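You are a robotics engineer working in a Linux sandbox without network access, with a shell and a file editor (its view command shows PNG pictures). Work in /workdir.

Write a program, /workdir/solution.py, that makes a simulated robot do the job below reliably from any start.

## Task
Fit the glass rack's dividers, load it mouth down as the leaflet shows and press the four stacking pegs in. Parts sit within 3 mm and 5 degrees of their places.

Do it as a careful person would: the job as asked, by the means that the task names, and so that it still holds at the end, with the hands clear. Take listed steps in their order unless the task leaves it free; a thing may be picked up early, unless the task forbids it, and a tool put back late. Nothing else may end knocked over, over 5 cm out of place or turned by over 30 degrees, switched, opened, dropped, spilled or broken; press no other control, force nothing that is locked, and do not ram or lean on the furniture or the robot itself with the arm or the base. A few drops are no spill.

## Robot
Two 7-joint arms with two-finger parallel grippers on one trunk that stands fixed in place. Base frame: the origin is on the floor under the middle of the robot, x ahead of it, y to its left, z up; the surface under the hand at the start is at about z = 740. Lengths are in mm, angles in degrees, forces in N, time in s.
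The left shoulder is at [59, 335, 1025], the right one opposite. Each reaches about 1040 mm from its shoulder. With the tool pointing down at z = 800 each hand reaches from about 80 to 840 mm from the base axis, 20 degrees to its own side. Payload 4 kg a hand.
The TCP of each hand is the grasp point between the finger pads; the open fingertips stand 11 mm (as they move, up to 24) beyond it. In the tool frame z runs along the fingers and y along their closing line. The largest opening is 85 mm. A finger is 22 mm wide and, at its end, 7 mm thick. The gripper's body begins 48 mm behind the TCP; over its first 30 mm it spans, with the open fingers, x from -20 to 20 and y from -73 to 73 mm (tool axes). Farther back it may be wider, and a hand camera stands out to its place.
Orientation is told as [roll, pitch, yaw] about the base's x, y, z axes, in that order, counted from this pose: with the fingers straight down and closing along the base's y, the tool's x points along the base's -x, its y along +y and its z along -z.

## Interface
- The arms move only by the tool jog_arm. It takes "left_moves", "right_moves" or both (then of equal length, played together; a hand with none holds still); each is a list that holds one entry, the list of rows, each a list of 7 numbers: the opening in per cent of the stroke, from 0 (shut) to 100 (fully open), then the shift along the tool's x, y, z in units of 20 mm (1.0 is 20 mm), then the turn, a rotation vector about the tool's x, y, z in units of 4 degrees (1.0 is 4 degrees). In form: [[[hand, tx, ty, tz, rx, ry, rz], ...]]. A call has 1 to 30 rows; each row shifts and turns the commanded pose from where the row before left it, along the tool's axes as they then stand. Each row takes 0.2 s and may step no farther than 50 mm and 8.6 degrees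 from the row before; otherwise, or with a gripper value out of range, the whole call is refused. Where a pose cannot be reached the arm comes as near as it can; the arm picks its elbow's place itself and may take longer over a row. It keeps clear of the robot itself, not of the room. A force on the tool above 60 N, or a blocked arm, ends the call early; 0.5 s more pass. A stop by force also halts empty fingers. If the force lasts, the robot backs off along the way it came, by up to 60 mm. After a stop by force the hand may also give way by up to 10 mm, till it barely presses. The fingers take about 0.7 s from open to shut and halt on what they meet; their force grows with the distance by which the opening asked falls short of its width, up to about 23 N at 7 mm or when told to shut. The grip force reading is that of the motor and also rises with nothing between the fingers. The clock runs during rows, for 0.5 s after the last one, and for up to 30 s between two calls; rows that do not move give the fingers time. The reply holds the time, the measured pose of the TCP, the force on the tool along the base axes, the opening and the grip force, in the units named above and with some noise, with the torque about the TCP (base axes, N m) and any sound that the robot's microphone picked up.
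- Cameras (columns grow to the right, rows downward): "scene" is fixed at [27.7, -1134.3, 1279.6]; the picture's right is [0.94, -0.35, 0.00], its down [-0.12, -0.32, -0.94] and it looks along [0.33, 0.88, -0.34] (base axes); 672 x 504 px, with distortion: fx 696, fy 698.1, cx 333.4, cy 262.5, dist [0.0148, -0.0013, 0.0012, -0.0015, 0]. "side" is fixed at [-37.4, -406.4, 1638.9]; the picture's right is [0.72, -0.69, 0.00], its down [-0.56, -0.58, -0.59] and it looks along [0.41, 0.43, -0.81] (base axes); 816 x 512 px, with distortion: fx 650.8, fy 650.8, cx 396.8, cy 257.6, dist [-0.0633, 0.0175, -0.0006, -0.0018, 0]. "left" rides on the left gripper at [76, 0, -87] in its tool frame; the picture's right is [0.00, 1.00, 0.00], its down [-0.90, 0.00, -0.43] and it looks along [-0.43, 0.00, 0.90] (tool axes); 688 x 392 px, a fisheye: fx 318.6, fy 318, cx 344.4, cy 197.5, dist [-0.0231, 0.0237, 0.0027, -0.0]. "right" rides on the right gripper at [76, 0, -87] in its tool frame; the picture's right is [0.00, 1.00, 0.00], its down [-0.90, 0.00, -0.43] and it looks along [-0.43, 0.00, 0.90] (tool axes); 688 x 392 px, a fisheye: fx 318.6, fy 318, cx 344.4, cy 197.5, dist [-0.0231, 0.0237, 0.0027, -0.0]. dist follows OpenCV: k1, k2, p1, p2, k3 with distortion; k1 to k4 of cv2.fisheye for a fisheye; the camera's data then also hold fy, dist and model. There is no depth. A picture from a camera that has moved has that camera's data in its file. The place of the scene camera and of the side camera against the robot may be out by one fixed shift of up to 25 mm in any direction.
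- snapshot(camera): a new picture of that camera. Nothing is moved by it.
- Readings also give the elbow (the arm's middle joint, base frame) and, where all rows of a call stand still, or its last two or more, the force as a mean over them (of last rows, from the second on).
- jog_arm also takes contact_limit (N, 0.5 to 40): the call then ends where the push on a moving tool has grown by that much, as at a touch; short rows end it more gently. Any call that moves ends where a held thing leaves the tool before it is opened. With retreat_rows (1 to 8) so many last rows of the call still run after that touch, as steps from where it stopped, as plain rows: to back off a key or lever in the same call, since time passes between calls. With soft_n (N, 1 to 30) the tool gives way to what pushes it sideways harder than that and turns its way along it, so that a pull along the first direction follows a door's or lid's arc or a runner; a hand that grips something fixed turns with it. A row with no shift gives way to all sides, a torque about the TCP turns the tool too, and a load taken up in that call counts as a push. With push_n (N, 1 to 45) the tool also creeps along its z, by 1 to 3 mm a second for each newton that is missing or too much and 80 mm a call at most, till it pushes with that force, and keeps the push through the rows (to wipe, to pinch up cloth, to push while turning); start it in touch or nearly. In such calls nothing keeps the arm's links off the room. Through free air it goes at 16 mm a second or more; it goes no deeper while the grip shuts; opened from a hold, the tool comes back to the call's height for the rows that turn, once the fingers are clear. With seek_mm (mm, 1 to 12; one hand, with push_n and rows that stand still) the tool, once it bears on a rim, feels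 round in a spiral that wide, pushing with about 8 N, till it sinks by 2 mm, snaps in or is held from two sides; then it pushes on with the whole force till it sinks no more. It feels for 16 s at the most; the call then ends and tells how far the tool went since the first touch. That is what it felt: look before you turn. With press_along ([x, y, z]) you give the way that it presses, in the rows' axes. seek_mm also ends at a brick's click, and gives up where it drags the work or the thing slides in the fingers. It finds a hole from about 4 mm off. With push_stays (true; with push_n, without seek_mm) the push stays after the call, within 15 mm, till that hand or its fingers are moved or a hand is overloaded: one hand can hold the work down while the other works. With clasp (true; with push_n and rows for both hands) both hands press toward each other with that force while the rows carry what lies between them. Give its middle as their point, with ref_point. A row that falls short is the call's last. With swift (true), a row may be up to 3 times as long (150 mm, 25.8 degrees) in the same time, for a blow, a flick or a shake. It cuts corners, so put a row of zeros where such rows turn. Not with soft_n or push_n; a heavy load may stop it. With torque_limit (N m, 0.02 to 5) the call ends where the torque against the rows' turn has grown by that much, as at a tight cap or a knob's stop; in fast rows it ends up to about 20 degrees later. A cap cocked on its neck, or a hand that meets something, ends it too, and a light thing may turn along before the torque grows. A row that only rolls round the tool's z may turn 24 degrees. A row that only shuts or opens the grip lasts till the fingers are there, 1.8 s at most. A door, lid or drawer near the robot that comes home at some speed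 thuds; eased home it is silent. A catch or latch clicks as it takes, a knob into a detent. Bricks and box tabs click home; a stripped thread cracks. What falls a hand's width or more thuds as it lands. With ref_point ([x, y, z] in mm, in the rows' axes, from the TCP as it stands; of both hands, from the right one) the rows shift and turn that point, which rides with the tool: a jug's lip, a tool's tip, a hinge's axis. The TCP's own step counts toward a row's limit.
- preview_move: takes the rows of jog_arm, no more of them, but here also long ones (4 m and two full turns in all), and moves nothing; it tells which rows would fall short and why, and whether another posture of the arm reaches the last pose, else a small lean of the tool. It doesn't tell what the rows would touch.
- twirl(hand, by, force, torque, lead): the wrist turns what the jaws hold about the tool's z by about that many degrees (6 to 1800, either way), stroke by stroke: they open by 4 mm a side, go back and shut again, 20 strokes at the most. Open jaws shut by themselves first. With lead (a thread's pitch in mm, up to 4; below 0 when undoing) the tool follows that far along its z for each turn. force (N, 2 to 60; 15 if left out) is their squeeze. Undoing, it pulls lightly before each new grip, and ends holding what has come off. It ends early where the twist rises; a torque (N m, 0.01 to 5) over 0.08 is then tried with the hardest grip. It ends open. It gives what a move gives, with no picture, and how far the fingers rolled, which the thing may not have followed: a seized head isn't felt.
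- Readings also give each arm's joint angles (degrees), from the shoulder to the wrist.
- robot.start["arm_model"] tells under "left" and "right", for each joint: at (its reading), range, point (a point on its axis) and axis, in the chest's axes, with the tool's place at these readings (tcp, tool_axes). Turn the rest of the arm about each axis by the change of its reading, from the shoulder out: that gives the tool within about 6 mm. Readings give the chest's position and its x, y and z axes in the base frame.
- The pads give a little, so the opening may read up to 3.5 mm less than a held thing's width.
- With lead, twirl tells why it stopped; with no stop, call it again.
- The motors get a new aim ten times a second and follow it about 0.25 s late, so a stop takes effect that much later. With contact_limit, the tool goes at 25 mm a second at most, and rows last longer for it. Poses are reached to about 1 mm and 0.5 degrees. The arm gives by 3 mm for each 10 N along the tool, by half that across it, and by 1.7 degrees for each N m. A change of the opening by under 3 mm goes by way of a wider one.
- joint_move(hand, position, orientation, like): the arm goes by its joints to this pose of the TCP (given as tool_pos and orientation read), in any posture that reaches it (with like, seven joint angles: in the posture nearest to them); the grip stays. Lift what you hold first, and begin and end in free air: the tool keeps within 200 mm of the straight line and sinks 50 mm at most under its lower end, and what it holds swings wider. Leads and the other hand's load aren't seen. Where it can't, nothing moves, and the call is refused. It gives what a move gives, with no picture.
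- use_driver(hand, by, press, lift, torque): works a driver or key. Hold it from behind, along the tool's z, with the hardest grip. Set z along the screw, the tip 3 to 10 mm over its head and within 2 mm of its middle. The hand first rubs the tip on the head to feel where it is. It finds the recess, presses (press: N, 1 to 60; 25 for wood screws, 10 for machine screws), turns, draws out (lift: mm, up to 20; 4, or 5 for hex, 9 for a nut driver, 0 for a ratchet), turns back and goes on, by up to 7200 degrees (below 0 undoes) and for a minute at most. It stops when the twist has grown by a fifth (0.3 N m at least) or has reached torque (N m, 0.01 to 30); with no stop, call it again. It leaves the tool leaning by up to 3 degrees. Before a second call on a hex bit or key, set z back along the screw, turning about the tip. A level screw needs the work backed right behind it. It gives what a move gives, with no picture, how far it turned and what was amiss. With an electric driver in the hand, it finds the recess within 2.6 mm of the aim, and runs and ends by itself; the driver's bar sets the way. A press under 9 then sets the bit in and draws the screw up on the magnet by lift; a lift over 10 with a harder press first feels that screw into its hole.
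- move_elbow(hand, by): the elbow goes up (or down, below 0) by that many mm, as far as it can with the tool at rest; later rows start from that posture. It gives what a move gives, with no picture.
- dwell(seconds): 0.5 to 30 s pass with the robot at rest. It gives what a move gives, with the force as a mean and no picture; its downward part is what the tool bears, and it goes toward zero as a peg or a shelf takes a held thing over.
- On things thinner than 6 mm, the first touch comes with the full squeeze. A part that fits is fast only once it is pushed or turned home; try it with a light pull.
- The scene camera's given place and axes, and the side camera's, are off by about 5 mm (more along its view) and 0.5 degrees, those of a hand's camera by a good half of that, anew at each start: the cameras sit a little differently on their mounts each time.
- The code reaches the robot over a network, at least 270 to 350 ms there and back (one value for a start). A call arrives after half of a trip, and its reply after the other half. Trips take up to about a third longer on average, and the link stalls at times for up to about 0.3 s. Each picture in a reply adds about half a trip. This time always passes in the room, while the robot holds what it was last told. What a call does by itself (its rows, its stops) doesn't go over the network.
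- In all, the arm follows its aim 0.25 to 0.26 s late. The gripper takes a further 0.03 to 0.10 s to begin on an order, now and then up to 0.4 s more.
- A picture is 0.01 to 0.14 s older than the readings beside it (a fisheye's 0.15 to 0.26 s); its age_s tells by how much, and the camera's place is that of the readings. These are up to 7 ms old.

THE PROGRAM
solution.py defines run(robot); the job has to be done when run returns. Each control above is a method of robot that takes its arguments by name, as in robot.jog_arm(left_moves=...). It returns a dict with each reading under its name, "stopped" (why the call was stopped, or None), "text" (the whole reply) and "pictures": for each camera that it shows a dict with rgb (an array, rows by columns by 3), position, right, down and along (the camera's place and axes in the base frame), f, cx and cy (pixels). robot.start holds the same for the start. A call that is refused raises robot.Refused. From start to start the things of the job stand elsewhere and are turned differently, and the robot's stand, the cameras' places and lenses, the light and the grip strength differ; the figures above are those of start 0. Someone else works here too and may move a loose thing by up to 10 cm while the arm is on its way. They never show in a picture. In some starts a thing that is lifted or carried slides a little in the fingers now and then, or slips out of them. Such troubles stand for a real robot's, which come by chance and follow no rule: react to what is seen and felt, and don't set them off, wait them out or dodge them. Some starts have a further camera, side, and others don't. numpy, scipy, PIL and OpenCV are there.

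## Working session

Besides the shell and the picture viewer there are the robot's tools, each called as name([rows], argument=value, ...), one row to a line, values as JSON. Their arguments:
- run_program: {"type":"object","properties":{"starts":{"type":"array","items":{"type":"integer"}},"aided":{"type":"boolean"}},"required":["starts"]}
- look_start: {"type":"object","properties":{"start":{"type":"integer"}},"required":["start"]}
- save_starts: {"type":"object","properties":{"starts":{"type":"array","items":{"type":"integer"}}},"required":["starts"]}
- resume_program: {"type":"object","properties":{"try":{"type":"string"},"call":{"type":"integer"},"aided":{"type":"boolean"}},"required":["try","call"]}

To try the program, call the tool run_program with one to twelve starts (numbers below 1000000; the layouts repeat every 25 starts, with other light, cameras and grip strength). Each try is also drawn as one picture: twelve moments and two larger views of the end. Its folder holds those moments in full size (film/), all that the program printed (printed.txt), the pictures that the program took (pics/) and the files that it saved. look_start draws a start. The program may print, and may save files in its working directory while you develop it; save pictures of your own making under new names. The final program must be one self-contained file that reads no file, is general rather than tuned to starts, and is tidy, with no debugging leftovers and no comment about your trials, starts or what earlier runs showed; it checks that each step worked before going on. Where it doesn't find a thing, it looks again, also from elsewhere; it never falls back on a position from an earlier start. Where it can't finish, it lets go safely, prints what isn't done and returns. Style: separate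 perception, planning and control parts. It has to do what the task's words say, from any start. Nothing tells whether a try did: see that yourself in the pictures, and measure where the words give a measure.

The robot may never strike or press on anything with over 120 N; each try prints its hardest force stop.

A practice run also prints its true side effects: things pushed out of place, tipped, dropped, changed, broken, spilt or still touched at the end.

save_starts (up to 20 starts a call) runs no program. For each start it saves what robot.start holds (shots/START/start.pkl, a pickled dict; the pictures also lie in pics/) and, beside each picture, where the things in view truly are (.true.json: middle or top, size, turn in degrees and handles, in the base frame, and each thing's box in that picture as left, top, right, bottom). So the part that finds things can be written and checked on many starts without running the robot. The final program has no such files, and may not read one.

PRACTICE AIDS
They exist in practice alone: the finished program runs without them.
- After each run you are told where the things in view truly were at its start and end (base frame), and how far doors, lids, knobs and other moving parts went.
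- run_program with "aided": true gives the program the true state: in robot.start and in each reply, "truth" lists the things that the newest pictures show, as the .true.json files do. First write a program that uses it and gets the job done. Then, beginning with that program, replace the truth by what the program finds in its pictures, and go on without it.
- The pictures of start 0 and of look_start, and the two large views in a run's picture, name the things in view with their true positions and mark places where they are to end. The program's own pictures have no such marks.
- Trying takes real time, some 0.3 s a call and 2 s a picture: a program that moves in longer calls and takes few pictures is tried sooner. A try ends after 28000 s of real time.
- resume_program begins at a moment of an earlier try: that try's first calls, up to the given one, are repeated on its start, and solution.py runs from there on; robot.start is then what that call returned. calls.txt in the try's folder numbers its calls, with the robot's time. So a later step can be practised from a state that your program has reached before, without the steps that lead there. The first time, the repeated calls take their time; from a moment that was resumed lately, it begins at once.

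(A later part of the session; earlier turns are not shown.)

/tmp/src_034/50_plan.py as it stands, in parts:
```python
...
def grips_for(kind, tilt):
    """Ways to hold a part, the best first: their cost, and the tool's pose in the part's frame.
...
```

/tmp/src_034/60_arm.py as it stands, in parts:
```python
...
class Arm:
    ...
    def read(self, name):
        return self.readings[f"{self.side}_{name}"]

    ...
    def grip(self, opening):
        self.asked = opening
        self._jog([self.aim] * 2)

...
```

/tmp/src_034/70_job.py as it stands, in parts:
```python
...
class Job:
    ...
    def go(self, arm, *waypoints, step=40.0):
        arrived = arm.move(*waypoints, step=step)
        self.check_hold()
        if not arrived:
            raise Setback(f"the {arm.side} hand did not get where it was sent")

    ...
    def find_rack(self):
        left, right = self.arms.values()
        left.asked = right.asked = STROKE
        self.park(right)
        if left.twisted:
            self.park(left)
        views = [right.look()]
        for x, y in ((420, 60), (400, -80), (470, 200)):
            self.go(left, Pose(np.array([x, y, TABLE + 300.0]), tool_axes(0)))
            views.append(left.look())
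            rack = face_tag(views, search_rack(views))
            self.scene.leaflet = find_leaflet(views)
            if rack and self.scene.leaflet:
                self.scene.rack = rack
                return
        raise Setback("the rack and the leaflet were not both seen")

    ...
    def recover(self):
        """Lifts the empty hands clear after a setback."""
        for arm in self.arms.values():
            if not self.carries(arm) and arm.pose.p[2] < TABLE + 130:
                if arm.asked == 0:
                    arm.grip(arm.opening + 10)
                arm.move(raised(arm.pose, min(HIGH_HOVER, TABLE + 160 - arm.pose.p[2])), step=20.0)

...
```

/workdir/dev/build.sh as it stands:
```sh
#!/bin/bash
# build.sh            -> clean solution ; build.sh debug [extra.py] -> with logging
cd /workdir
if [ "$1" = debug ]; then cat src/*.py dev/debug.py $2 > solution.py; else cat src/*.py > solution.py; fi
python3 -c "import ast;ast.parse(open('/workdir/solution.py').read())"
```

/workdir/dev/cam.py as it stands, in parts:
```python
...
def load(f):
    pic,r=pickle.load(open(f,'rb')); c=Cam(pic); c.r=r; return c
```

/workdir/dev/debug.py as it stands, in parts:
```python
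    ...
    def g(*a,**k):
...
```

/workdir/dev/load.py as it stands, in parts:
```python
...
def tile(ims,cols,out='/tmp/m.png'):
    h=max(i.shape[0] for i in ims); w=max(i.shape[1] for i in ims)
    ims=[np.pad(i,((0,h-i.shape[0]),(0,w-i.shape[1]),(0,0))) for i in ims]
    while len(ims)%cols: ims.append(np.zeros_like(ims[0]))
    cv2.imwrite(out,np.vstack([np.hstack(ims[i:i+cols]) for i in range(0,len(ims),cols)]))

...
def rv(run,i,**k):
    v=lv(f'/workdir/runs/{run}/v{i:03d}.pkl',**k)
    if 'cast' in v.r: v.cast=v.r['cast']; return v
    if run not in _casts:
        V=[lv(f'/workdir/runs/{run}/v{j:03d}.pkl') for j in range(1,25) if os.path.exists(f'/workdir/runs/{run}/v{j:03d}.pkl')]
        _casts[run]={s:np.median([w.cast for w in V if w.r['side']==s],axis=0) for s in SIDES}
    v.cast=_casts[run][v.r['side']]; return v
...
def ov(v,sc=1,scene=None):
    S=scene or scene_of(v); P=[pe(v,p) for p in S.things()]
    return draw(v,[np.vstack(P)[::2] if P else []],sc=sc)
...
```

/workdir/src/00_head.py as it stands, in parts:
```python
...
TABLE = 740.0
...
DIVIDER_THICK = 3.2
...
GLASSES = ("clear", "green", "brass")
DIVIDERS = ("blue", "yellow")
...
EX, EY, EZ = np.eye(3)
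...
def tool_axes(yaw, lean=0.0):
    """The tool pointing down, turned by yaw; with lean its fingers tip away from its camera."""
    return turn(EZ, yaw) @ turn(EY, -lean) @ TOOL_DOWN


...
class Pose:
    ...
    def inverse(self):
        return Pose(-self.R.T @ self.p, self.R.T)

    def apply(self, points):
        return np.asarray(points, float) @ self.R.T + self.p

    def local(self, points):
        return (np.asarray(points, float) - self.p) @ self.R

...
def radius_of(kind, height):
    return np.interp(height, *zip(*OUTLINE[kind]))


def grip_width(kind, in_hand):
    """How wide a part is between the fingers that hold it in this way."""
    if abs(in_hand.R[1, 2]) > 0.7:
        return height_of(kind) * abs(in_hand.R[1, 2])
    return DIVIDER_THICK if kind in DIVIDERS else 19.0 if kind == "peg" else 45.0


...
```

```bash
cd /workdir && sed -n '296,470p' runs/035_start95/log.txt | grep -vE "look v|recheck" | cut -c1-210 | head -130
```

```text
     #284 r t450.0 n2 [ 560.5 -301.1  822.6] e [-0.2  0.9 -0.2] [ -0.  -0. -15.] F [0.5 0.  0.5] w 66.9    
     #285 r t451.6 n2 [ 560.5 -301.1  822.5] e [-0.1  0.5 -0.2] [ -0.  -0. -15.] F [0.2 0.5 0.2] w 44.0    
HELD green w 44.0 in hand [ 0.7  0.1 78.1] ax[   0    0 -100] yaw164.9 (2.2s)
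     #288 r t457.6 n23 [443.7 -78.5 935. ] e [ 37.5 -73.5  38.9] [ -0.  -0. -14.] F [ 0.3  0.8 -0.7] w 0.0   stopped in row 16 (right hand): the held thing left the tool; the commanded pose is now the measured 
!! SETBACK in put_in : the green beaker slipped out of the fingers
     #290 l t461.1 n12 [ 444.   448.6 1027.5] e [-1.   0.2 -2.5] [-0. -0. -0.] F [0.1 0.6 0.6] w 85.3    
     #292 r t464.5 n11 [443.8 -78.7 961.6] e [ 1.2 -1.3 -1.9] [ -0.   0. -60.] F [-0.3 -0.2  0.5] w 85.0    
  rack [405.5  -5.3] -102.91 share 0.94 (0.0s)
  stray green [ 358.9 -244.   770. ] (0.0s)
     #295 r t468.1 n10 [ 359.3 -260.   924.6] e [ 0.4 -0.5 -1. ] [ -0.  -0. -90.] F [0.2 0.2 0. ] w 85.0    
     #298 r t473.7 n20 [ 424.  -244.7  913.3] e [ 0.7 -0.7  0.8] [  -0.   30. -180.] F [0.6 0.6 0.5] w 85.0    
     #301 r t479.3 n20 [ 359.2 -269.1  924.8] e [0.3 0.1 0.5] [  15.   -0. -270.] F [ 0.  -0.7 -0.5] w 85.0    
!! TUMBLED green [ 382.6 -262.9  768.1] ax[ 74. -66.  -9.] x[43. 37. 82.] fit 0.93 (1.3s)
!! EXAMINED [ 360.7 -386.6  785.1] t0 f1.00 | [ 382.6 -262.9  767.9] t95 f0.93 (1.7s)
RELAY PLAN right green at [ 382.6 -262.9  767.9] tilt 95 cost 63.4 skew 0 open 56 tool [ 370.8 -240.3  783.4] [ -22.6   26.2 -220.2] end None None (5.7s)
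     #305 r t489.8 n17 [ 410.6 -207.4  855.9] e [ 1.1 -0.4 -1.5] [ -22.   26. -220.] F [ 0.7  0.3 -0.2] w 56.4    
     #307 r t491.7 n3 [ 388.4 -224.7  818.3] e [-0.5  0.5  0.6] [ -22.   26. -221.] F [ 0.1 -0.5  0.2] w 56.4    
     #309 r t495.0 n10 [ 369.8 -240.8  784.3] e [-1.3 -0.1  1.3] [ -23.   26. -220.] F [-1.4 -0.6  0. ] w 56.4  {'contact_limit': 4.0}  
     #310 r t496.2 n2 [ 371.  -240.5  783.4] e [-0.5 -0.2  0.8] [ -23.   26. -220.] F [ 0.1 -0.6 -0.9] w 56.4    
     #311 r t497.8 n2 [ 370.9 -240.5  783.7] e [-0.4 -0.1  0.8] [ -23.   26. -220.] F [-0.8  0.   2.4] w 52.8    
!! SETBACK in fetch : the fingers did not close on the green beaker
     #312 r t499.2 n2 [ 370.9 -240.4  782.7] e [-0.2  0.  -0.5] [ -23.   26. -220.] F [ 0.9  0.4 -0.2] w 63.7    
     #313 r t501.2 n6 [ 371.9 -240.6  872.4] e [ 1.  -0.2 -0.3] [ -23.   26. -220.] F [ 0.  -0.4  1. ] w 63.7    
!! untwist left -> [ 444.9  448.5 1029.6] [-66.  36. -81.  92.  35.  84. 162.] (0.0s)
     #316 r t509.4 n30 [ 440.7 -443.8 1025.6] e [-1.9  1.1  0.7] [-1.  1. -7.] F [-0.2  0.4  0.4] w 63.7    
     #317 r t511.4 n6 [ 444.  -451.3 1031. ] e [-1.   0.4  1. ] [-0. -0. -0.] F [ 0.1  0.3 -1.4] w 63.7    
!! untwist right -> [ 444.7 -451.6 1029.9] [-64.  30. -72.  92.  29.  79. 168.] (0.0s)
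RELAY PLAN right green at [ 382.5 -263.1  768. ] tilt 95 cost 60.9 skew 0 open 56 tool [ 370.8 -240.4  783.4] [-22.6  26.2 -40.4] end None None (3.3s)
     #321 r t520.4 n14 [ 404.5 -207.7  859.4] e [-5.  -0.7  2. ] [-23.  26. -40.] F [ 0.1 -0.1  0.9] w 56.5    
     #323 r t522.3 n3 [ 389.2 -222.4  818.1] e [0.  1.6 0.4] [-23.  26. -39.] F [-0.4 -0.4  0.4] w 56.5    
     #325 r t524.0 n2 [ 389.5 -223.2  818.4] e [0.7 1.6 0.7] [-23.  26. -39.] F [ 0.3  0.  -0.8] w 56.5    
     #326 r t525.2 n2 [ 388.7 -224.3  818.4] e [0.4 0.5 0.9] [-23.  26. -39.] F [-1.1 -0.3 -0.3] w 56.5    
     #327 r t528.0 n10 [ 370.6 -240.9  781.6] e [ 0.  -1.  -1.2] [-22.  26. -39.] F [-0.7  1.4  2.9] w 56.5  {'contact_limit': 4.0}  
     #328 r t529.2 n2 [ 370.5 -240.4  782.6] e [-0.3 -1.8 -1.9] [-23.  26. -39.] F [ 0.5  0.9 -0.1] w 56.5    
     #329 r t530.6 n2 [ 370.3 -240.2  783.1] e [-0.4 -0.9 -0.7] [-23.  26. -39.] F [-0.1  0.6  0.9] w 52.3    
!! SETBACK in fetch : the fingers did not close on the green beaker
     #330 r t532.0 n2 [ 370.2 -240.2  783.1] e [-0.3 -0.5 -0.4] [-23.  26. -39.] F [ 0.3 -0.3  0.5] w 62.9    
     #331 r t534.0 n6 [ 372.1 -241.   874.7] e [ 1.9 -0.8  1.6] [-23.  26. -39.] F [-0.6  0.3  0.4] w 62.9    
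!! untwist left -> [ 444.8  448.4 1029.9] [-66.  36. -81.  92.  35.  84. 162.] (0.0s)
     #334 r t538.9 n14 [ 444.5 -451.7 1029. ] e [-0.5  0.  -1. ] [-0. -0. -0.] F [0.5 0.4 0.4] w 62.9    
!! untwist right -> [ 444.6 -451.5 1030. ] [-65.  31. -75.  92.  31.  80. 167.] (0.0s)
RELAY PLAN right green at [ 383.  -261.9  767.8] tilt 95 cost 64.3 skew 0 open 56 tool [ 365.2 -240.   785.1] [-20.7   4.6 -37.3] end None None (2.9s)
     #338 r t546.9 n12 [ 369.7 -207.9  871.5] e [-2.6  0.3  2.5] [-21.   5. -37.] F [0.  0.4 0.5] w 55.6    
     #340 r t548.8 n3 [ 368.9 -223.1  824.7] e [0.9 1.  0.7] [-21.   4. -36.] F [ 0.9 -0.7 -0.3] w 55.6    
     #342 r t550.5 n2 [ 368.3 -224.8  823.6] e [ 1.1 -0.1  0. ] [-21.   4. -37.] F [ 0.1 -0.2  0.2] w 55.6    
     #343 r t551.7 n2 [ 367.5 -223.6  824. ] e [ 0.3  0.4 -0. ] [-21.   4. -36.] F [0.  0.9 0.2] w 55.6    
     #344 r t554.5 n10 [ 365.3 -240.5  783.1] e [ 0.4 -1.1 -1.8] [-21.   4. -36.] F [-0.1  0.  -0.3] w 55.6  {'contact_limit': 4.0}  
     #345 r t555.7 n2 [ 365.2 -239.5  785.2] e [ 0.4 -1.  -0.8] [-21.   4. -36.] F [ 0.  -0.2 -0.1] w 55.6    
     #346 r t557.1 n2 [ 365.1 -239.5  785.3] e [ 0.1 -0.6 -0.4] [-21.   4. -37.] F [-0.1  0.6  0. ] w 52.9    
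!! SETBACK in fetch : the fingers did not close on the green beaker
     #347 r t558.9 n2 [ 365.1 -239.6  785.3] e [ 0.1 -0.4 -0.2] [-21.   4. -37.] F [-1.1 -0.7  0. ] w 63.4    
     #348 r t560.9 n6 [ 365.  -238.3  876.1] e [-0.1  1.3  0.8] [-21.   4. -37.] F [-1.  -0.2 -0.6] w 63.4    
!! untwist left -> [ 445.   448.  1029.8] [-65.  35. -80.  92.  34.  83. 162.] (0.0s)
     #351 r t565.6 n12 [ 442.1 -452.3 1028.9] e [-2.9 -0.6 -1.1] [0. 0. 0.] F [ 0.9 -0.4  0.5] w 63.4    
!! untwist right -> [ 445.1 -451.5 1030. ] [-65.  35. -79.  92.  34.  83. 163.] (0.0s)
RELAY PLAN right green at [ 383.3 -261.   767.9] tilt 95 cost 67.7 skew 0 open 56 tool [ 370.6 -238.8  783.2] [-23.6  25.2 -38.3] end None None (3.7s)
     #355 r t574.6 n14 [ 405.9 -209.2  858.1] e [-2.  -5.3  0.8] [-24.  25. -38.] F [ 0.9 -0.2 -0.1] w 56.4    
     #357 r t576.5 n3 [ 389.3 -222.6  818.6] e [0.6 0.4 1.1] [-23.  26. -39.] F [-0.1  0.  -0.1] w 56.4    
     #359 r t579.6 n10 [ 375.5 -234.8  789.9] e [4.6 4.2 7.3] [-23.  26. -39.] F [ 0.  -0.5  2.1] w 56.8  {'contact_limit': 4.0} stopped in row 9 (right hand): the force on the tool changed by as much as was as
     #360 r t580.9 n3 [ 375.2 -235.2  789.4] e [4.  3.6 6.2] [-23.  26. -39.] F [-0.2 -1.3  3.6] w 56.8  {'contact_limit': 4.0} stopped in row 2 (right hand): the force on the tool changed by as much as was ask
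!! SETBACK in fetch : the fingers met something on their way to the green beaker
     #361 r t582.9 n6 [ 375.1 -233.5  878.7] e [-0.1  1.7 -0.7] [-23.  26. -39.] F [ 0.3 -0.8  0. ] w 56.4    
!! untwist left -> [ 445.1  448.2 1029.9] [-65.  35. -80.  92.  34.  83. 162.] (0.0s)
     #364 r t587.8 n14 [ 441.8 -452.  1028.3] e [-3.2 -0.3 -1.7] [-0. -0. -0.] F [-0.8  0.  -0.5] w 56.4    
!! untwist right -> [ 444.8 -451.8 1030. ] [-65.  33. -77.  92.  33.  82. 165.] (0.0s)
RELAY PLAN right green at [ 383.4 -261.2  767.8] tilt 95 cost 64.8 skew 0 open 56 tool [ 371.2 -238.8  783.2] [-23.   25.8 -39. ] end None None (3.6s)
     #368 r t596.7 n14 [ 408.4 -205.7  856.1] e [-0.9 -0.9 -1.2] [-23.  26. -39.] F [-0.8  0.6  0. ] w 56.4    
     #370 r t598.6 n3 [ 388.7 -225.   817.4] e [ 0.4  0.2 -0.4] [-22.  27. -41.] F [0.2 1.2 0.7] w 56.4    
     #372 r t601.9 n10 [ 370.7 -240.1  784.8] e [0.8 0.4 1. ] [-22.  27. -41.] F [1.3 0.8 0. ] w 56.4  {'contact_limit': 4.0}  
     #373 r t603.5 n2 [ 370.7 -240.1  785.2] e [0.5 0.3 1. ] [-22.  26. -41.] F [-0.9 -0.2  0.1] w 52.1    
!! SETBACK in fetch : the fingers did not close on the green beaker
     #374 r t604.9 n2 [ 370.7 -240.1  785.2] e [0.3 0.2 0.6] [-22.  27. -41.] F [ 0.7 -1.2  1.3] w 62.5    
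     #375 r t606.9 n6 [ 371.3 -241.3  875.2] e [ 0.6 -1.2  0. ] [-22.  26. -41.] F [ 0.1 -0.2  0.7] w 62.5    
!! untwist left -> [ 445.1  448.2 1029.9] [-65.  35. -80.  92.  34.  83. 162.] (0.0s)
     #378 r t611.9 n14 [ 443.6 -451.2 1030.9] e [-1.4  0.5  0.9] [-0.  0. -0.] F [-0.1 -0.2  0.6] w 62.5    
!! untwist right -> [ 445.2 -451.9 1029.6] [-65.  34. -78.  92.  34.  82. 164.] (0.0s)
RELAY PLAN right green at [ 381.7 -263.2  768.1] tilt 95 cost 63.6 skew 0 open 56 tool [ 364.5 -240.6  785.3] [-20.7   5.1 -39. ] end None None (3.0s)
     #382 r t620.0 n13 [ 369.9 -204.9  874.4] e [-2.5  3.9  5.3] [-20.   5. -39.] F [0.9 0.5 0.9] w 56.4    
     #383 r t621.2 n2 [ 372.4 -209.8  868. ] e [ 0.  -1.  -1.1] [-20.   5. -39.] F [0.1 0.  1.1] w 56.4    
     #385 r t623.1 n3 [ 370.  -227.4  823.5] e [ 2.4 -2.  -0.4] [-21.   4. -38.] F [ 0.   0.1 -0.3] w 56.4    
     #387 r t624.9 n2 [ 368.3 -224.5  822.7] e [ 1.9 -0.6 -1.6] [-21.   4. -39.] F [0.1 0.3 0.3] w 56.4    
     #388 r t626.1 n2 [ 368.6 -224.6  823.4] e [ 2.   0.2 -1.7] [-21.   5. -38.] F [-1.4  0.1  0.4] w 56.4    
     #389 r t627.2 n2 [ 366.8 -226.4  823.5] e [ 0.2 -1.1 -1.6] [-21.   4. -38.] F [-0.4  0.9  0.5] w 56.4    
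     #390 r t630.0 n10 [ 363.5 -241.3  785.7] e [-0.9 -1.8 -0.3] [-21.   4. -38.] F [ 0.  -0.4 -0.9] w 56.4  {'contact_limit': 4.0}  
     #391 r t631.2 n2 [ 365.1 -239.4  785. ] e [-0.  -0.3 -0.2] [-21.   5. -38.] F [ 1.2  0.1 -0.5] w 56.4    
     #392 r t632.8 n2 [ 364.9 -239.6  785.2] e [-0.2 -0.4  0.1] [-22.   5. -38.] F [ 0.3 -0.2 -1. ] w 52.7    
!! SETBACK in fetch : the fingers did not close on the green beaker
     #393 r t634.2 n2 [ 364.9 -239.6  785.2] e [-0.1 -0.2  0. ] [-22.   5. -38.] F [ 0.3 -0.2 -0.8] w 63.0    
     #394 r t636.2 n6 [ 362.7 -240.4  874.2] e [-2.2 -0.8 -1. ] [-22.   5. -38.] F [ 1.2 -0.4  0. ] w 63.0    
!! untwist left -> [ 445.1  448.2 1029.9] [-65.  35. -80.  92.  34.  83. 162.] (0.0s)
     #397 r t641.1 n13 [ 444.6 -451.6 1029.8] e [-0.4  0.1 -0.2] [ 0. -0. -0.] F [ 0.6 -0.3 -0.6] w 63.0    
!! untwist right -> [ 444.6 -451.6 1029.8] [-65.  32. -75.  92.  31.  80. 166.] (0.0s)
RELAY PLAN right green at [ 382.  -262.6  768. ] tilt 95 cost 73.7 skew 0 open 51 tool [ 364.1 -242.4  779.5] [-21.    4.5 -38.3] end None None (2.7s)
     #401 r t649.0 n13 [ 370.6 -209.5  864.3] e [-0.4  0.6  1.1] [-21.   5. -38.] F [0.1 0.4 0.1] w 51.2    
     #403 r t651.0 n3 [ 365.9 -226.9  818.8] e [-2.1 -0.5  0.7] [-21.   5. -38.] F [-0.4  0.   0.3] w 51.2    
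     #405 r t652.6 n2 [ 369.5 -225.8  817.8] e [ 0.1  0.  -0.2] [-21.   5. -39.] F [-0.8  0.6 -0.5] w 51.2    
     #406 r t653.8 n2 [ 368.1 -227.1  818.5] e [ 0.  -0.9  0. ] [-21.   5. -39.] F [-0.6 -0.5 -0.1] w 51.2    
     #407 r t655.0 n2 [ 368.  -226.3  818.2] e [-0.1 -0.7 -0.2] [-21.   5. -38.] F [-1.3 -0.6  0.9] w 51.2    
     #408 r t657.2 n10 [ 366.2 -235.   796.5] e [ 1.3  5.8 17.1] [-21.   5. -38.] F [ 0.  -0.1  0.4] w 52.0  {'contact_limit': 4.0} stopped in row 7 (right hand): the force on the tool changed by as much as was
     #409 r t658.5 n5 [ 365.8 -235.4  794.2] e [ 1.   5.8 14.9] [-21.   5. -39.] F [-0.7  0.5 -0.8] w 52.6  {'contact_limit': 4.0} stopped in row 3 (right hand): the force on the tool changed by as much as was 
     #410 r t659.8 n5 [ 365.3 -236.   792.3] e [ 0.5  5.2 13. ] [-21.   5. -39.] F [-1.  -0.5  1.1] w 52.6  {'contact_limit': 4.0} stopped in row 3 (right hand): the force on the tool changed by as much as was 
     #411 r t661.0 n4 [ 365.5 -236.   792. ] e [ 0.7  5.2 12.7] [-21.   5. -39.] F [-0.3 -0.3  0.3] w 53.1  {'contact_limit': 4.0} stopped in row 2 (right hand): the force on the tool changed by as much as was 
!! SETBACK in fetch : the fingers met something on their way to the green beaker
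     #412 r t663.0 n6 [ 366.6 -236.5  881.8] e [ 1.1 -0.5 -0.2] [-21.   5. -39.] F [-0.2 -0.1 -0.4] w 53.1    
!! untwist left -> [ 445.1  448.2 1029.9] [-65.  35. -80.  92.  34.  83. 162.] (0.0s)
     #415 r t667.7 n13 [ 446.2 -453.4 1030.6] e [ 1.2 -1.7  0.6] [ 0. -0.  0.] F [-0.7  0.5 -0.4] w 53.1    
!! untwist right -> [ 444.8 -451.7 1030.3] [-64.  31. -74.  92.  30.  80. 168.] (0.0s)
RELAY PLAN right green at [ 382.6 -261.5  767.9] tilt 95 cost 63.1 skew 0 open 56 tool [ 364.8 -241.2  779.3] [-21.    4.7 -38.6] end None None (2.7s)
     #419 r t675.6 n13 [ 372.4 -209.7  864. ] e [ 0.5 -0.7  0.9] [-21.   5. -38.] F [-0.7 -0.2 -0.1] w 56.4    {'heard': 'thud'}
!! LOST green [ 382.6 -261.5  767.9]
!! SETBACK in fetch : the green beaker or its neighbours are not where they were
     #421 r t677.5 n3 [ 374.5 -208.5  900.6] e [2.1 1.2 0.6] [-21.   5. -38.] F [-0.3  0.1 -0.3] w 56.4    
!! untwist left -> [ 445.1  448.2 1029.9] [-65.  35. -80.  92.  34.  83. 162.] (0.0s)
     #424 r t682.3 n13 [ 444.6 -452.2 1026.7] e [-0.4 -0.5 -3.3] [ 0.  0. -0.] F [-1.1  0.   0.2] w 56.4    
!! untwist right -> [ 444.7 -452.  1030.1] [-64.  30. -72.  92.  29.  80. 169.] (0.0s)
     #427 l t688.1 n11 [350.1 220.4 976.1] e [-0.5  0.2  2.3] [-42.  -0.  -0.] F [0.3 0.1 0.1] w 85.3    
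PLAN right green at [ 360.2 -387.   785.2] tilt 0 cost 45.4 skew 0 open 66 tool [ 360.2 -387.   822.1] [  -0.    0. -135.] end [341.1   9.5 824. ] [   0.    -0.  -177.9] (2.0s)
     #430 r t694.5 n22 [ 361.1 -385.8  912.3] e [0.8 1.2 0.2] [  -0.    0. -135.] F [-0.2 -0.2  0.3] w 66.3    
     #432 r t696.5 n3 [ 361.2 -386.7  864. ] e [ 0.8 -0.3 -0.1] [  -0.    0. -135.] F [ 0.5 -0.2  0.2] w 66.3    
     #434 r t699.8 n10 [ 360.  -386.1  822.6] e [-0.1  0.1  0.2] [   0.   -0. -135.] F [-0.5  0.1 -0.3] w 66.3  {'contact_limit': 4.0}  
     #435 r t701.4 n2 [ 359.3 -386.3  823.3] e [-0.8 -0.1  0.8] [   0.   -0. -135.] F [-0.8 -0.3  3. ] w 43.9    
HELD green w 43.9 in hand [ 0.5 -0.1 78.9] ax[   1    0 -100] yaw44.9 (2.4s)
     #438 l t705.2 n9 [328.9 262.4 973. ] e [ 0.6 -0.3 -2.4] [-48.   6.  22.] F [0.5 0.7 0.5] w 85.3    
     #440 r t712.0 n26 [344.6  10.7 897. ] e [3.8 2.  0.1] [   0.   -0. -103.] F [-0.3  0.   0.1] w 43.9    
  rack [405.8  -5. ] -102.94 share 0.90 (0.0s)
  INHAND green [ 0.1 -0.2 78.4] ax[   1    0 -100] yaw44.9 fit 0.77 (0.1s)
  slid 0.8 (0.2s)
     #443 r t714.3 n2 [342.4   9.5 885.9] e [1.1 0.6 0.5] [   0.   -0. -103.] F [ 0.3  0.3 -1. ] w 43.9    
     #444 r t715.5 n2 [341.9   8.1 885.9] e [ 1.3 -0.5  0.9] [   0.   -0. -103.] F [ 0.7 -0.4 -0.3] w 43.9    
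     #445 r t716.7 n2 [340.4   9.4 884.7] e [-0.1  0.2 -0.2] [   0.   -0. -103.] F [-0.5  0.5 -0.2] w 43.9    
```

```bash
cd /workdir && grep -nE "^!!|RELAY|thud|^HELD|^END" runs/035_start95/log.txt | sed -n '38,90p' | grep -v untwist | cut -c1-200; grep -nE "look v" runs/035_start95/log.txt | awk -F: '$1>405 && $1<470'
```

```text
424:!! SETBACK in fetch : the fingers met something on their way to the green beaker
429:RELAY PLAN right green at [ 382.6 -261.5  767.9] tilt 95 cost 63.1 skew 0 open 56 tool [ 364.8 -241.2  779.3] [-21.    4.7 -38.6] end None None (2.7s)
430:     #419 r t675.6 n13 [ 372.4 -209.7  864. ] e [ 0.5 -0.7  0.9] [-21.   5. -38.] F [-0.7 -0.2 -0.1] w 56.4    {'heard': 'thud'}
433:!! LOST green [ 382.6 -261.5  767.9]
434:!! SETBACK in fetch : the green beaker or its neighbours are not where they were
448:HELD green w 43.9 in hand [ 0.5 -0.1 78.9] ax[   1    0 -100] yaw44.9 (2.4s)
538:!! TUMBLED green [ 798.  -720.4  764.7] ax[-38.  92.  -8.] x[ 89.  34. -31.] fit 0.99 (1.0s)
539:!! EXAMINED [ 798.3 -720.7  763.7] t95 f0.94 (1.3s)
542:RELAY PLAN right green at [ 798.3 -720.7  763.8] tilt 95 cost 35.6 skew 0 open 66 tool [ 804.  -739.3  774. ] [-28.1 -23.8 -70.2] end None None (7.2s)
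551:!! SETBACK in fetch : the fingers did not close on the green beaker
554:RELAY PLAN right green at [ 798.7 -720.9  764.1] tilt 95 cost 39.3 skew 0 open 66 tool [ 795.1 -730.7  778.6] [ -8.7 -32.6 -69.9] end None None (1.5s)
565:HELD green w 50.2 in hand [-26.6  -0.   23.7] ax[ 97   0 -26] yaw75.6 (1.8s)
567:!! HANDOVERS 8 (array([ 58.7,  10.4, -81.1]), array([-45.2,   1.6,  83.8]), array([ 4.3,  2.5, 76.7])) (0.3s)
596:!! SETBACK in put_in : the green beaker cannot be put in as it is held
620:HELD green w 44.0 in hand [ 0.9 -0.  78.1] ax[   0    0 -100] yaw-179.9 (1.6s)
652:HELD brass w 45.5 in hand [-0.9 -0.  78.2] ax[   0    0 -100] yaw135.2 (3.3s)
654:!! SETBACK in put_in : the brass measure slipped out of the fingers
666:!! TUMBLED brass [ 562.2 -216.3  782.6] ax[  1.   1. 100.] x[69. 73. -1.] fit 0.94 (1.2s)
667:!! EXAMINED [ 358.6 -304.   782. ] t0 f0.94 | [ 460.3 -384.9  782.1] t0 f0.93 | [ 562.2 -216.4  782.4] t0 f0.92 (1.4s)
681:HELD brass w 44.8 in hand [ 0.   0.1 78.9] ax[   0    0 -100] yaw-165.0 (4.9s)
712:HELD brass w 44.7 in hand [ 0.9 -0.1 78.8] ax[   0    0 -100] yaw-164.9 (3.4s)
746:HELD brass w 44.9 in hand [ 0.8  0.3 77.6] ax[   0   -1 -100] yaw-165.0 (2.1s)
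778:HELD peg w 18.8 in hand [-0.3 -0.  48.7] ax[   0    0 -100] yaw-164.9 (1.2s)
807:HELD peg w 18.9 in hand [-0.4 -0.2 49.6] ax[   0    1 -100] yaw-179.9 (1.4s)
837:HELD peg w 18.9 in hand [ 0.8 -0.1 48.9] ax[   0    0 -100] yaw179.8 (0.9s)
868:HELD peg w 18.5 in hand [-9.1  0.  48.4] ax[ 26   0 -97] yaw179.8 (1.2s)
912:END 17
413:     look v085 right [ 370.6 -209.5  864.3] call 402
416:     look v086 right [ 365.9 -226.9  818.8] call 404
431:     look v087 right [ 372.4 -209.7  864. ] call 420
442:     look v088 right [ 361.1 -385.8  912.3] call 431
445:     look v089 right [ 361.2 -386.7  864. ] call 433
451:     look v090 right [344.6  10.7 897. ] call 441
452:     look v091 left [328.8 262.1 973.1] call 442
465:     look v092 right [342.2  11.  915. ] call 452
466:     look v093 left [328.7 262.1 973.1] call 453
```

```bash
cd /workdir && sed -n '470,625p' runs/035_start95/log.txt | grep -vE "recheck" | cut -c1-190 | sed -n '12,160p' | grep -vE "^     #" ; cat > /tmp/a3.py <<'E'
exec(open('/workdir/dev/load.py').read())
V=[rv('035_start95',i) for i in (85,86,87,88)]
tile([ov(v) for v in V],2)
E
python3 /tmp/a3.py
```

```text
  stray green None (0.0s)
     look v097 left [388.4 303.3 955.3] call 467
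  stray green None (0.0s)
     look v098 right [ 395.9 -284.3  953.2] call 470
  stray green None (0.0s)
     look v099 left [560.  276.1 964.9] call 473
  stray green None (0.0s)
     look v100 right [ 560.  -285.2  964.6] call 476
  stray green None (0.0s)
     look v101 left [389.6 503.7 957.8] call 479
  stray green None (0.0s)
     look v102 right [ 398.5 -484.2  958.6] call 482
  stray green None (0.0s)
     look v103 left [720.6 275.2 956.4] call 485
  stray green None (0.0s)
     look v104 left [560.6 474.7 963. ] call 488
  stray green None (0.0s)
     look v105 right [ 720.1 -284.9  956.5] call 491
  stray green None (0.0s)
     look v106 right [ 556.7 -484.2  962.1] call 494
  stray green None (0.0s)
     look v107 left [729.  446.3 956.8] call 497
  stray green None (0.0s)
     look v108 right [ 729.5 -455.4  956.8] call 500
  stray green [ 794.2 -714.2  770. ] (0.0s)
     look v109 right [ 737.2 -682.5  911.7] call 503
     look v110 right [ 747.3 -687.1  916.8] call 506
     look v111 right [ 760.9 -658.5  913.2] call 509
!! TUMBLED green [ 798.  -720.4  764.7] ax[-38.  92.  -8.] x[ 89.  34. -31.] fit 0.99 (1.0s)
!! EXAMINED [ 798.3 -720.7  763.7] t95 f0.94 (1.3s)
RELAY PLAN right green at [ 798.3 -720.7  763.8] tilt 95 cost 35.6 skew 0 open 66 tool [ 804.  -739.3  774. ] [-28.1 -23.8 -70.2] end None None (7.2s)
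     look v112 right [ 768.6 -696.7  845.4] call 515
     look v113 right [ 787.8 -719.6  807.1] call 517
!! SETBACK in fetch : the fingers did not close on the green beaker
RELAY PLAN right green at [ 798.7 -720.9  764.1] tilt 95 cost 39.3 skew 0 open 66 tool [ 795.1 -730.7  778.6] [ -8.7 -32.6 -69.9] end None None (1.5s)
     look v114 right [ 748.2 -718.7  852.8] call 526
     look v115 right [ 773.5 -723.9  811.4] call 528
HELD green w 50.2 in hand [-26.6  -0.   23.7] ax[ 97   0 -26] yaw75.6 (1.8s)
!! untwist left -> [ 444.9  448.  1030.1] [-64.  30. -73.  92.  30.  80. 168.] (0.0s)
!! HANDOVERS 8 (array([ 58.7,  10.4, -81.1]), array([-45.2,   1.6,  83.8]), array([ 4.3,  2.5, 76.7])) (0.3s)
     look v116 right [ 481.5   -6.7 1034.1] call 540
     look v117 left [ 479.1  111.2 1159. ] call 541
  INHAND green [-28.4  -0.   24. ] ax[ 96   0 -28] yaw74.1 fit 0.71 (0.1s)
  slid 3.4 (0.2s)
     look v118 right [ 481.5   -6.7 1034.1] call 543
     look v119 left [ 480.4   85.2 1137.4] call 544
  INHAND green [-28.3   0.1  23.9] ax[ 96   0 -28] yaw74.0 fit 0.71 (0.1s)
  slid 0.2 (0.2s)
     look v120 right [ 481.5   -6.7 1034.1] call 546
     look v121 left [ 477.8   51.4 1099.4] call 547
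  INHAND green [-28.5   0.1  23.9] ax[ 96   0 -28] yaw74.4 fit 0.73 (0.1s)
  slid 0.7 (0.2s)
!! untwist left -> [ 444.7  447.8 1029.6] [-64.  32. -75.  92.  31.  81. 166.] (0.0s)
!! SETBACK in put_in : the green beaker cannot be put in as it is held
!! untwist right -> [ 445.2 -452.2 1030.4] [-64.  30. -72.  92.  29.  80. 169.] (0.0s)
     look v122 left [488.8 515.5 857.2] call 565
     look v123 right [ 445.2 -452.  1030.2] call 566
  INHAND green [-35.    0.7  70.3] ax[ 50   0 -87] yaw-146.1 fit 0.94 (0.1s)
  slid 1.5 (0.2s)
!! untwist left -> [ 445.2  447.8 1029.8] [-64.  32. -76.  92.  32.  81. 165.] (0.0s)
!! untwist right -> [ 445.2 -452.1 1030.2] [-64.  30. -72.  92.  29.  80. 169.] (0.0s)
PLAN left green at [486.6 509.  781.1] tilt 0 cost 28.5 skew 0 open 66 tool [486.6 509.  818. ] [ 0. -0. 45.] end [405.7  -4.9 824. ] [  0.  -0. 107.] (1.3s)
     look v124 left [487.2 509.4 905.3] call 580
     look v125 left [488.1 508.5 859.8] call 582
HELD green w 44.0 in hand [ 0.9 -0.  78.1] ax[   0    0 -100] yaw-179.9 (1.6s)
     look v126 left [405.6  -3.8 897. ] call 591
     look v127 right [ 378.7 -230.3  939. ] call 592
  rack [405.4  -4.9] -102.94 share 0.88 (0.0s)
```

View /tmp/m.png

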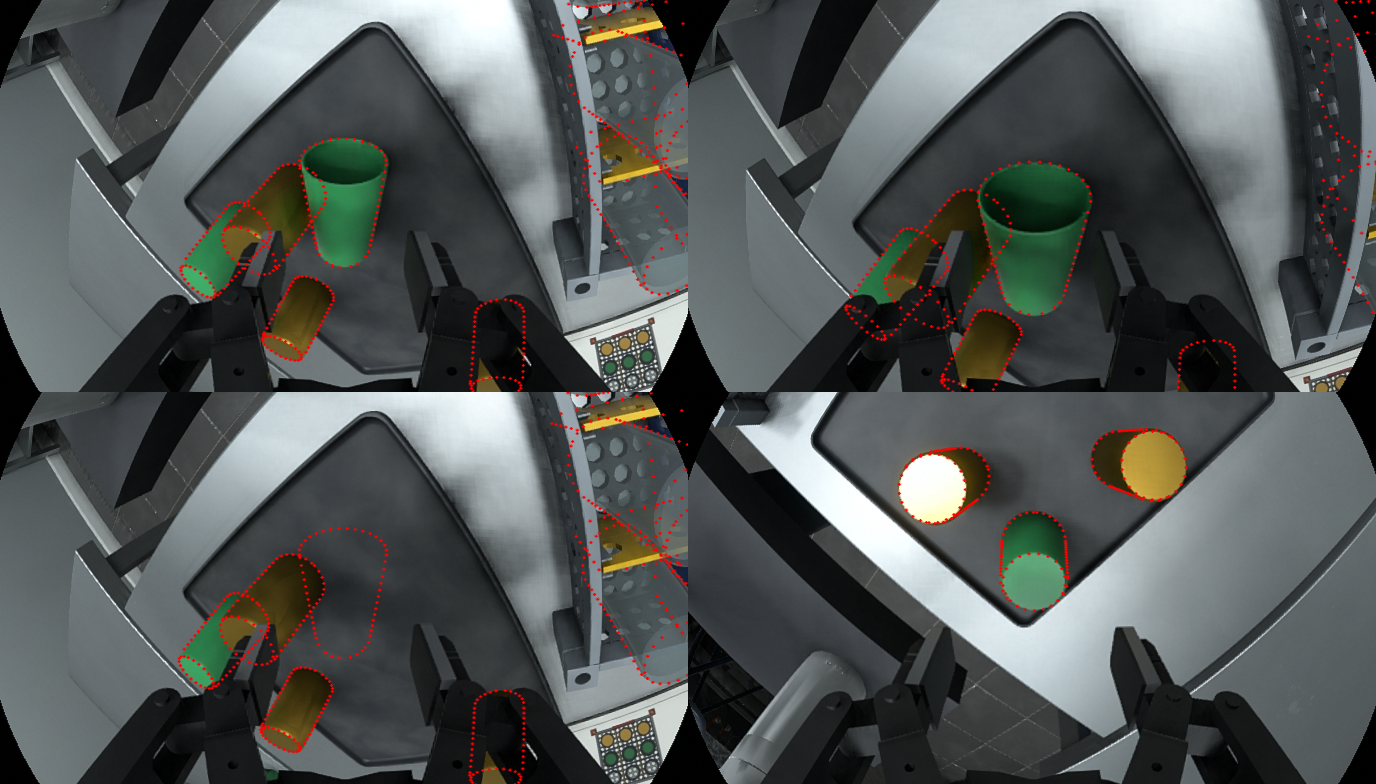

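```bash
cd /workdir && python3 - <<'E'
import re
p='src/00_head.py'; s=open(p).read()
old='''    return DIVIDER_THICK if kind in DIVIDERS else 19.0 if kind == "peg" else 45.0
'''
new='''    if kind in GLASSES:
        return max(45.0, 2 * radius_of(kind, in_hand.local(8 * EZ)[2] - 11))
    return DIVIDER_THICK if kind in DIVIDERS else 19.0
'''
assert old in s; open(p,'w').write(s.replace(old,new))
p='src/70_job.py'; s=open(p).read()
old='''        for x, y in ((420, 60), (400, -80), (470, 200)):
            self.go(left, Pose(np.array([x, y, TABLE + 300.0]), tool_axes(0)))
'''
new='''        for x, y, lean in ((420, 60, 0), (440, 0, 20), (400, -80, 0), (440, -100, 25), (470, 200, 0), (440, 150, 25)):
            self.go(left, Pose(np.array([x, y, TABLE + 300.0]), tool_axes(0, lean)))
'''
assert old in s; s=s.replace(old,new)
old='''                if arm.asked == 0:
                    arm.grip(arm.opening + 10)
'''
new='''                if arm.asked == 0 or arm.opening > arm.asked + 1.5:
                    arm.grip(arm.opening + 10)
'''
assert old in s; s=s.replace(old,new)
s=s.replace('"""Lifts the empty hands clear after a setback."""','"""Lifts the empty hands clear after a setback, opening fingers that are shut or wedged on something."""')
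open(p,'w').write(s)
E
cat > /tmp/a4.py <<'E'
exec(open('/workdir/dev/load.py').read())
for kind in GLASSES:
    for tilt in (0,95):
        print(kind,tilt,sorted({(round(g.apply(8*EZ)[2]),round(grip_width(kind,g.inverse()),1)) for c,g in grips_for(kind,tilt)}))
E
python3 /tmp/a4.py; grep -hE "^HELD (green|brass|clear)" runs/0[123]*/log.txt | awk '$4>47.5 || $4<43' | cut -c1-100 | head -40
```

```text
clear 0 [(69, np.float64(45.1)), (70, np.float64(45.1))]
clear 95 [(9, np.float64(52.2)), (10, np.float64(52.2)), (11, np.float64(52.2)), (13, np.float64(52.0)), (14, np.float64(51.8)), (15, np.float64(51.7)), (16, np.float64(51.5)), (16, np.float64(51.6)), (16, np.float64(51.7)), (18, np.float64(51.4)), (19, np.float64(51.2)), (21, np.float64(51.0)), (22, np.float64(50.9)), (23, np.float64(50.8)), (24, np.float64(50.6)), (26, np.float64(50.4)), (27, np.float64(50.2)), (27, np.float64(50.3)), (28, np.float64(50.1)), (28, np.float64(50.2)), (29, np.float64(50.1)), (30, np.float64(49.9)), (32, np.float64(49.7)), (69, np.float64(45.1)), (69, np.float64(45.2)), (70, np.float64(45.1))]
green 0 [(69, 45.0), (70, 45.0)]
green 95 [(9, np.float64(53.2)), (10, np.float64(53.2)), (11, np.float64(53.2)), (13, np.float64(53.0)), (14, np.float64(52.7)), (15, np.float64(52.5)), (15, np.float64(52.6)), (16, np.float64(52.4)), (16, np.float64(52.5)), (18, np.float64(52.2)), (19, np.float64(51.9)), (21, np.float64(51.6)), (21, np.float64(51.7)), (22, np.float64(51.5)), (23, np.float64(51.3)), (24, np.float64(51.1)), (26, np.float64(50.8)), (27, np.float64(50.6)), (27, np.float64(50.7)), (28, np.float64(50.5)), (28, np.float64(50.6)), (30, np.float64(50.3)), (31, np.float64(50.0)), (63, np.float64(45.1)), (69, 45.0), (70, 45.0)]
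brass 0 [(69, 45.0), (70, 45.0)]
brass 95 [(8, np.float64(48.0)), (9, np.float64(48.0)), (11, np.float64(48.0)), (12, np.float64(47.9)), (14, np.float64(47.8)), (15, np.float64(47.7)), (15, np.float64(47.8)), (16, np.float64(47.7)), (17, np.float64(47.7)), (18, np.float64(47.6)), (20, np.float64(47.4)), (20, np.float64(47.5)), (21, np.float64(47.4)), (23, np.float64(47.3)), (24, np.float64(47.2)), (26, np.float64(47.1)), (27, np.float64(47.0)), (28, np.float64(46.9)), (28, np.float64(47.0)), (29, np.float64(46.9)), (30, np.float64(46.8)), (32, np.float64(46.7)), (57, np.float64(45.2)), (69, 45.0), (70, 45.0)]
HELD clear w 48.9 in hand [-24.4  -0.    4.3] ax[97  0 26] yaw179.5 (10.0s)
HELD clear w 49.7 in hand [22.  -0.1 -2.5] ax[-86   0  50] yaw-73.8 (19.1s)
HELD clear w 49.1 in hand [-26.9  -0.1   4.1] ax[97  0 26] yaw-81.4 (7.0s)
HELD green w 50.9 in hand [27.5  0.1 11. ] ax[-100    0    0] yaw90.1 (5.9s)
HELD green w 51.0 in hand [-28.1   0.2   8.9] ax[100  -1   0] yaw89.7 (4.9s)
HELD clear w 49.0 in hand [-27.8   0.3  10.1] ax[100  -1   0] yaw89.7 (10.5s)
HELD green w 50.4 in hand [28.1  0.   9.2] ax[-100    0    0] yaw90.0 (6.8s)
HELD brass w 47.9 in hand [-28.3   0.1   9.4] ax[100   0   0] yaw-90.1 (5.0s)
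HELD green w 50.7 in hand [-27.1   0.1   2.3] ax[97  0 26] yaw66.0 (6.7s)
HELD green w 50.2 in hand [-26.6  -0.   23.7] ax[ 97   0 -26] yaw75.6 (1.8s)
```

```bash
cd /workdir && dev/build.sh debug
```

```text
(no output)
```

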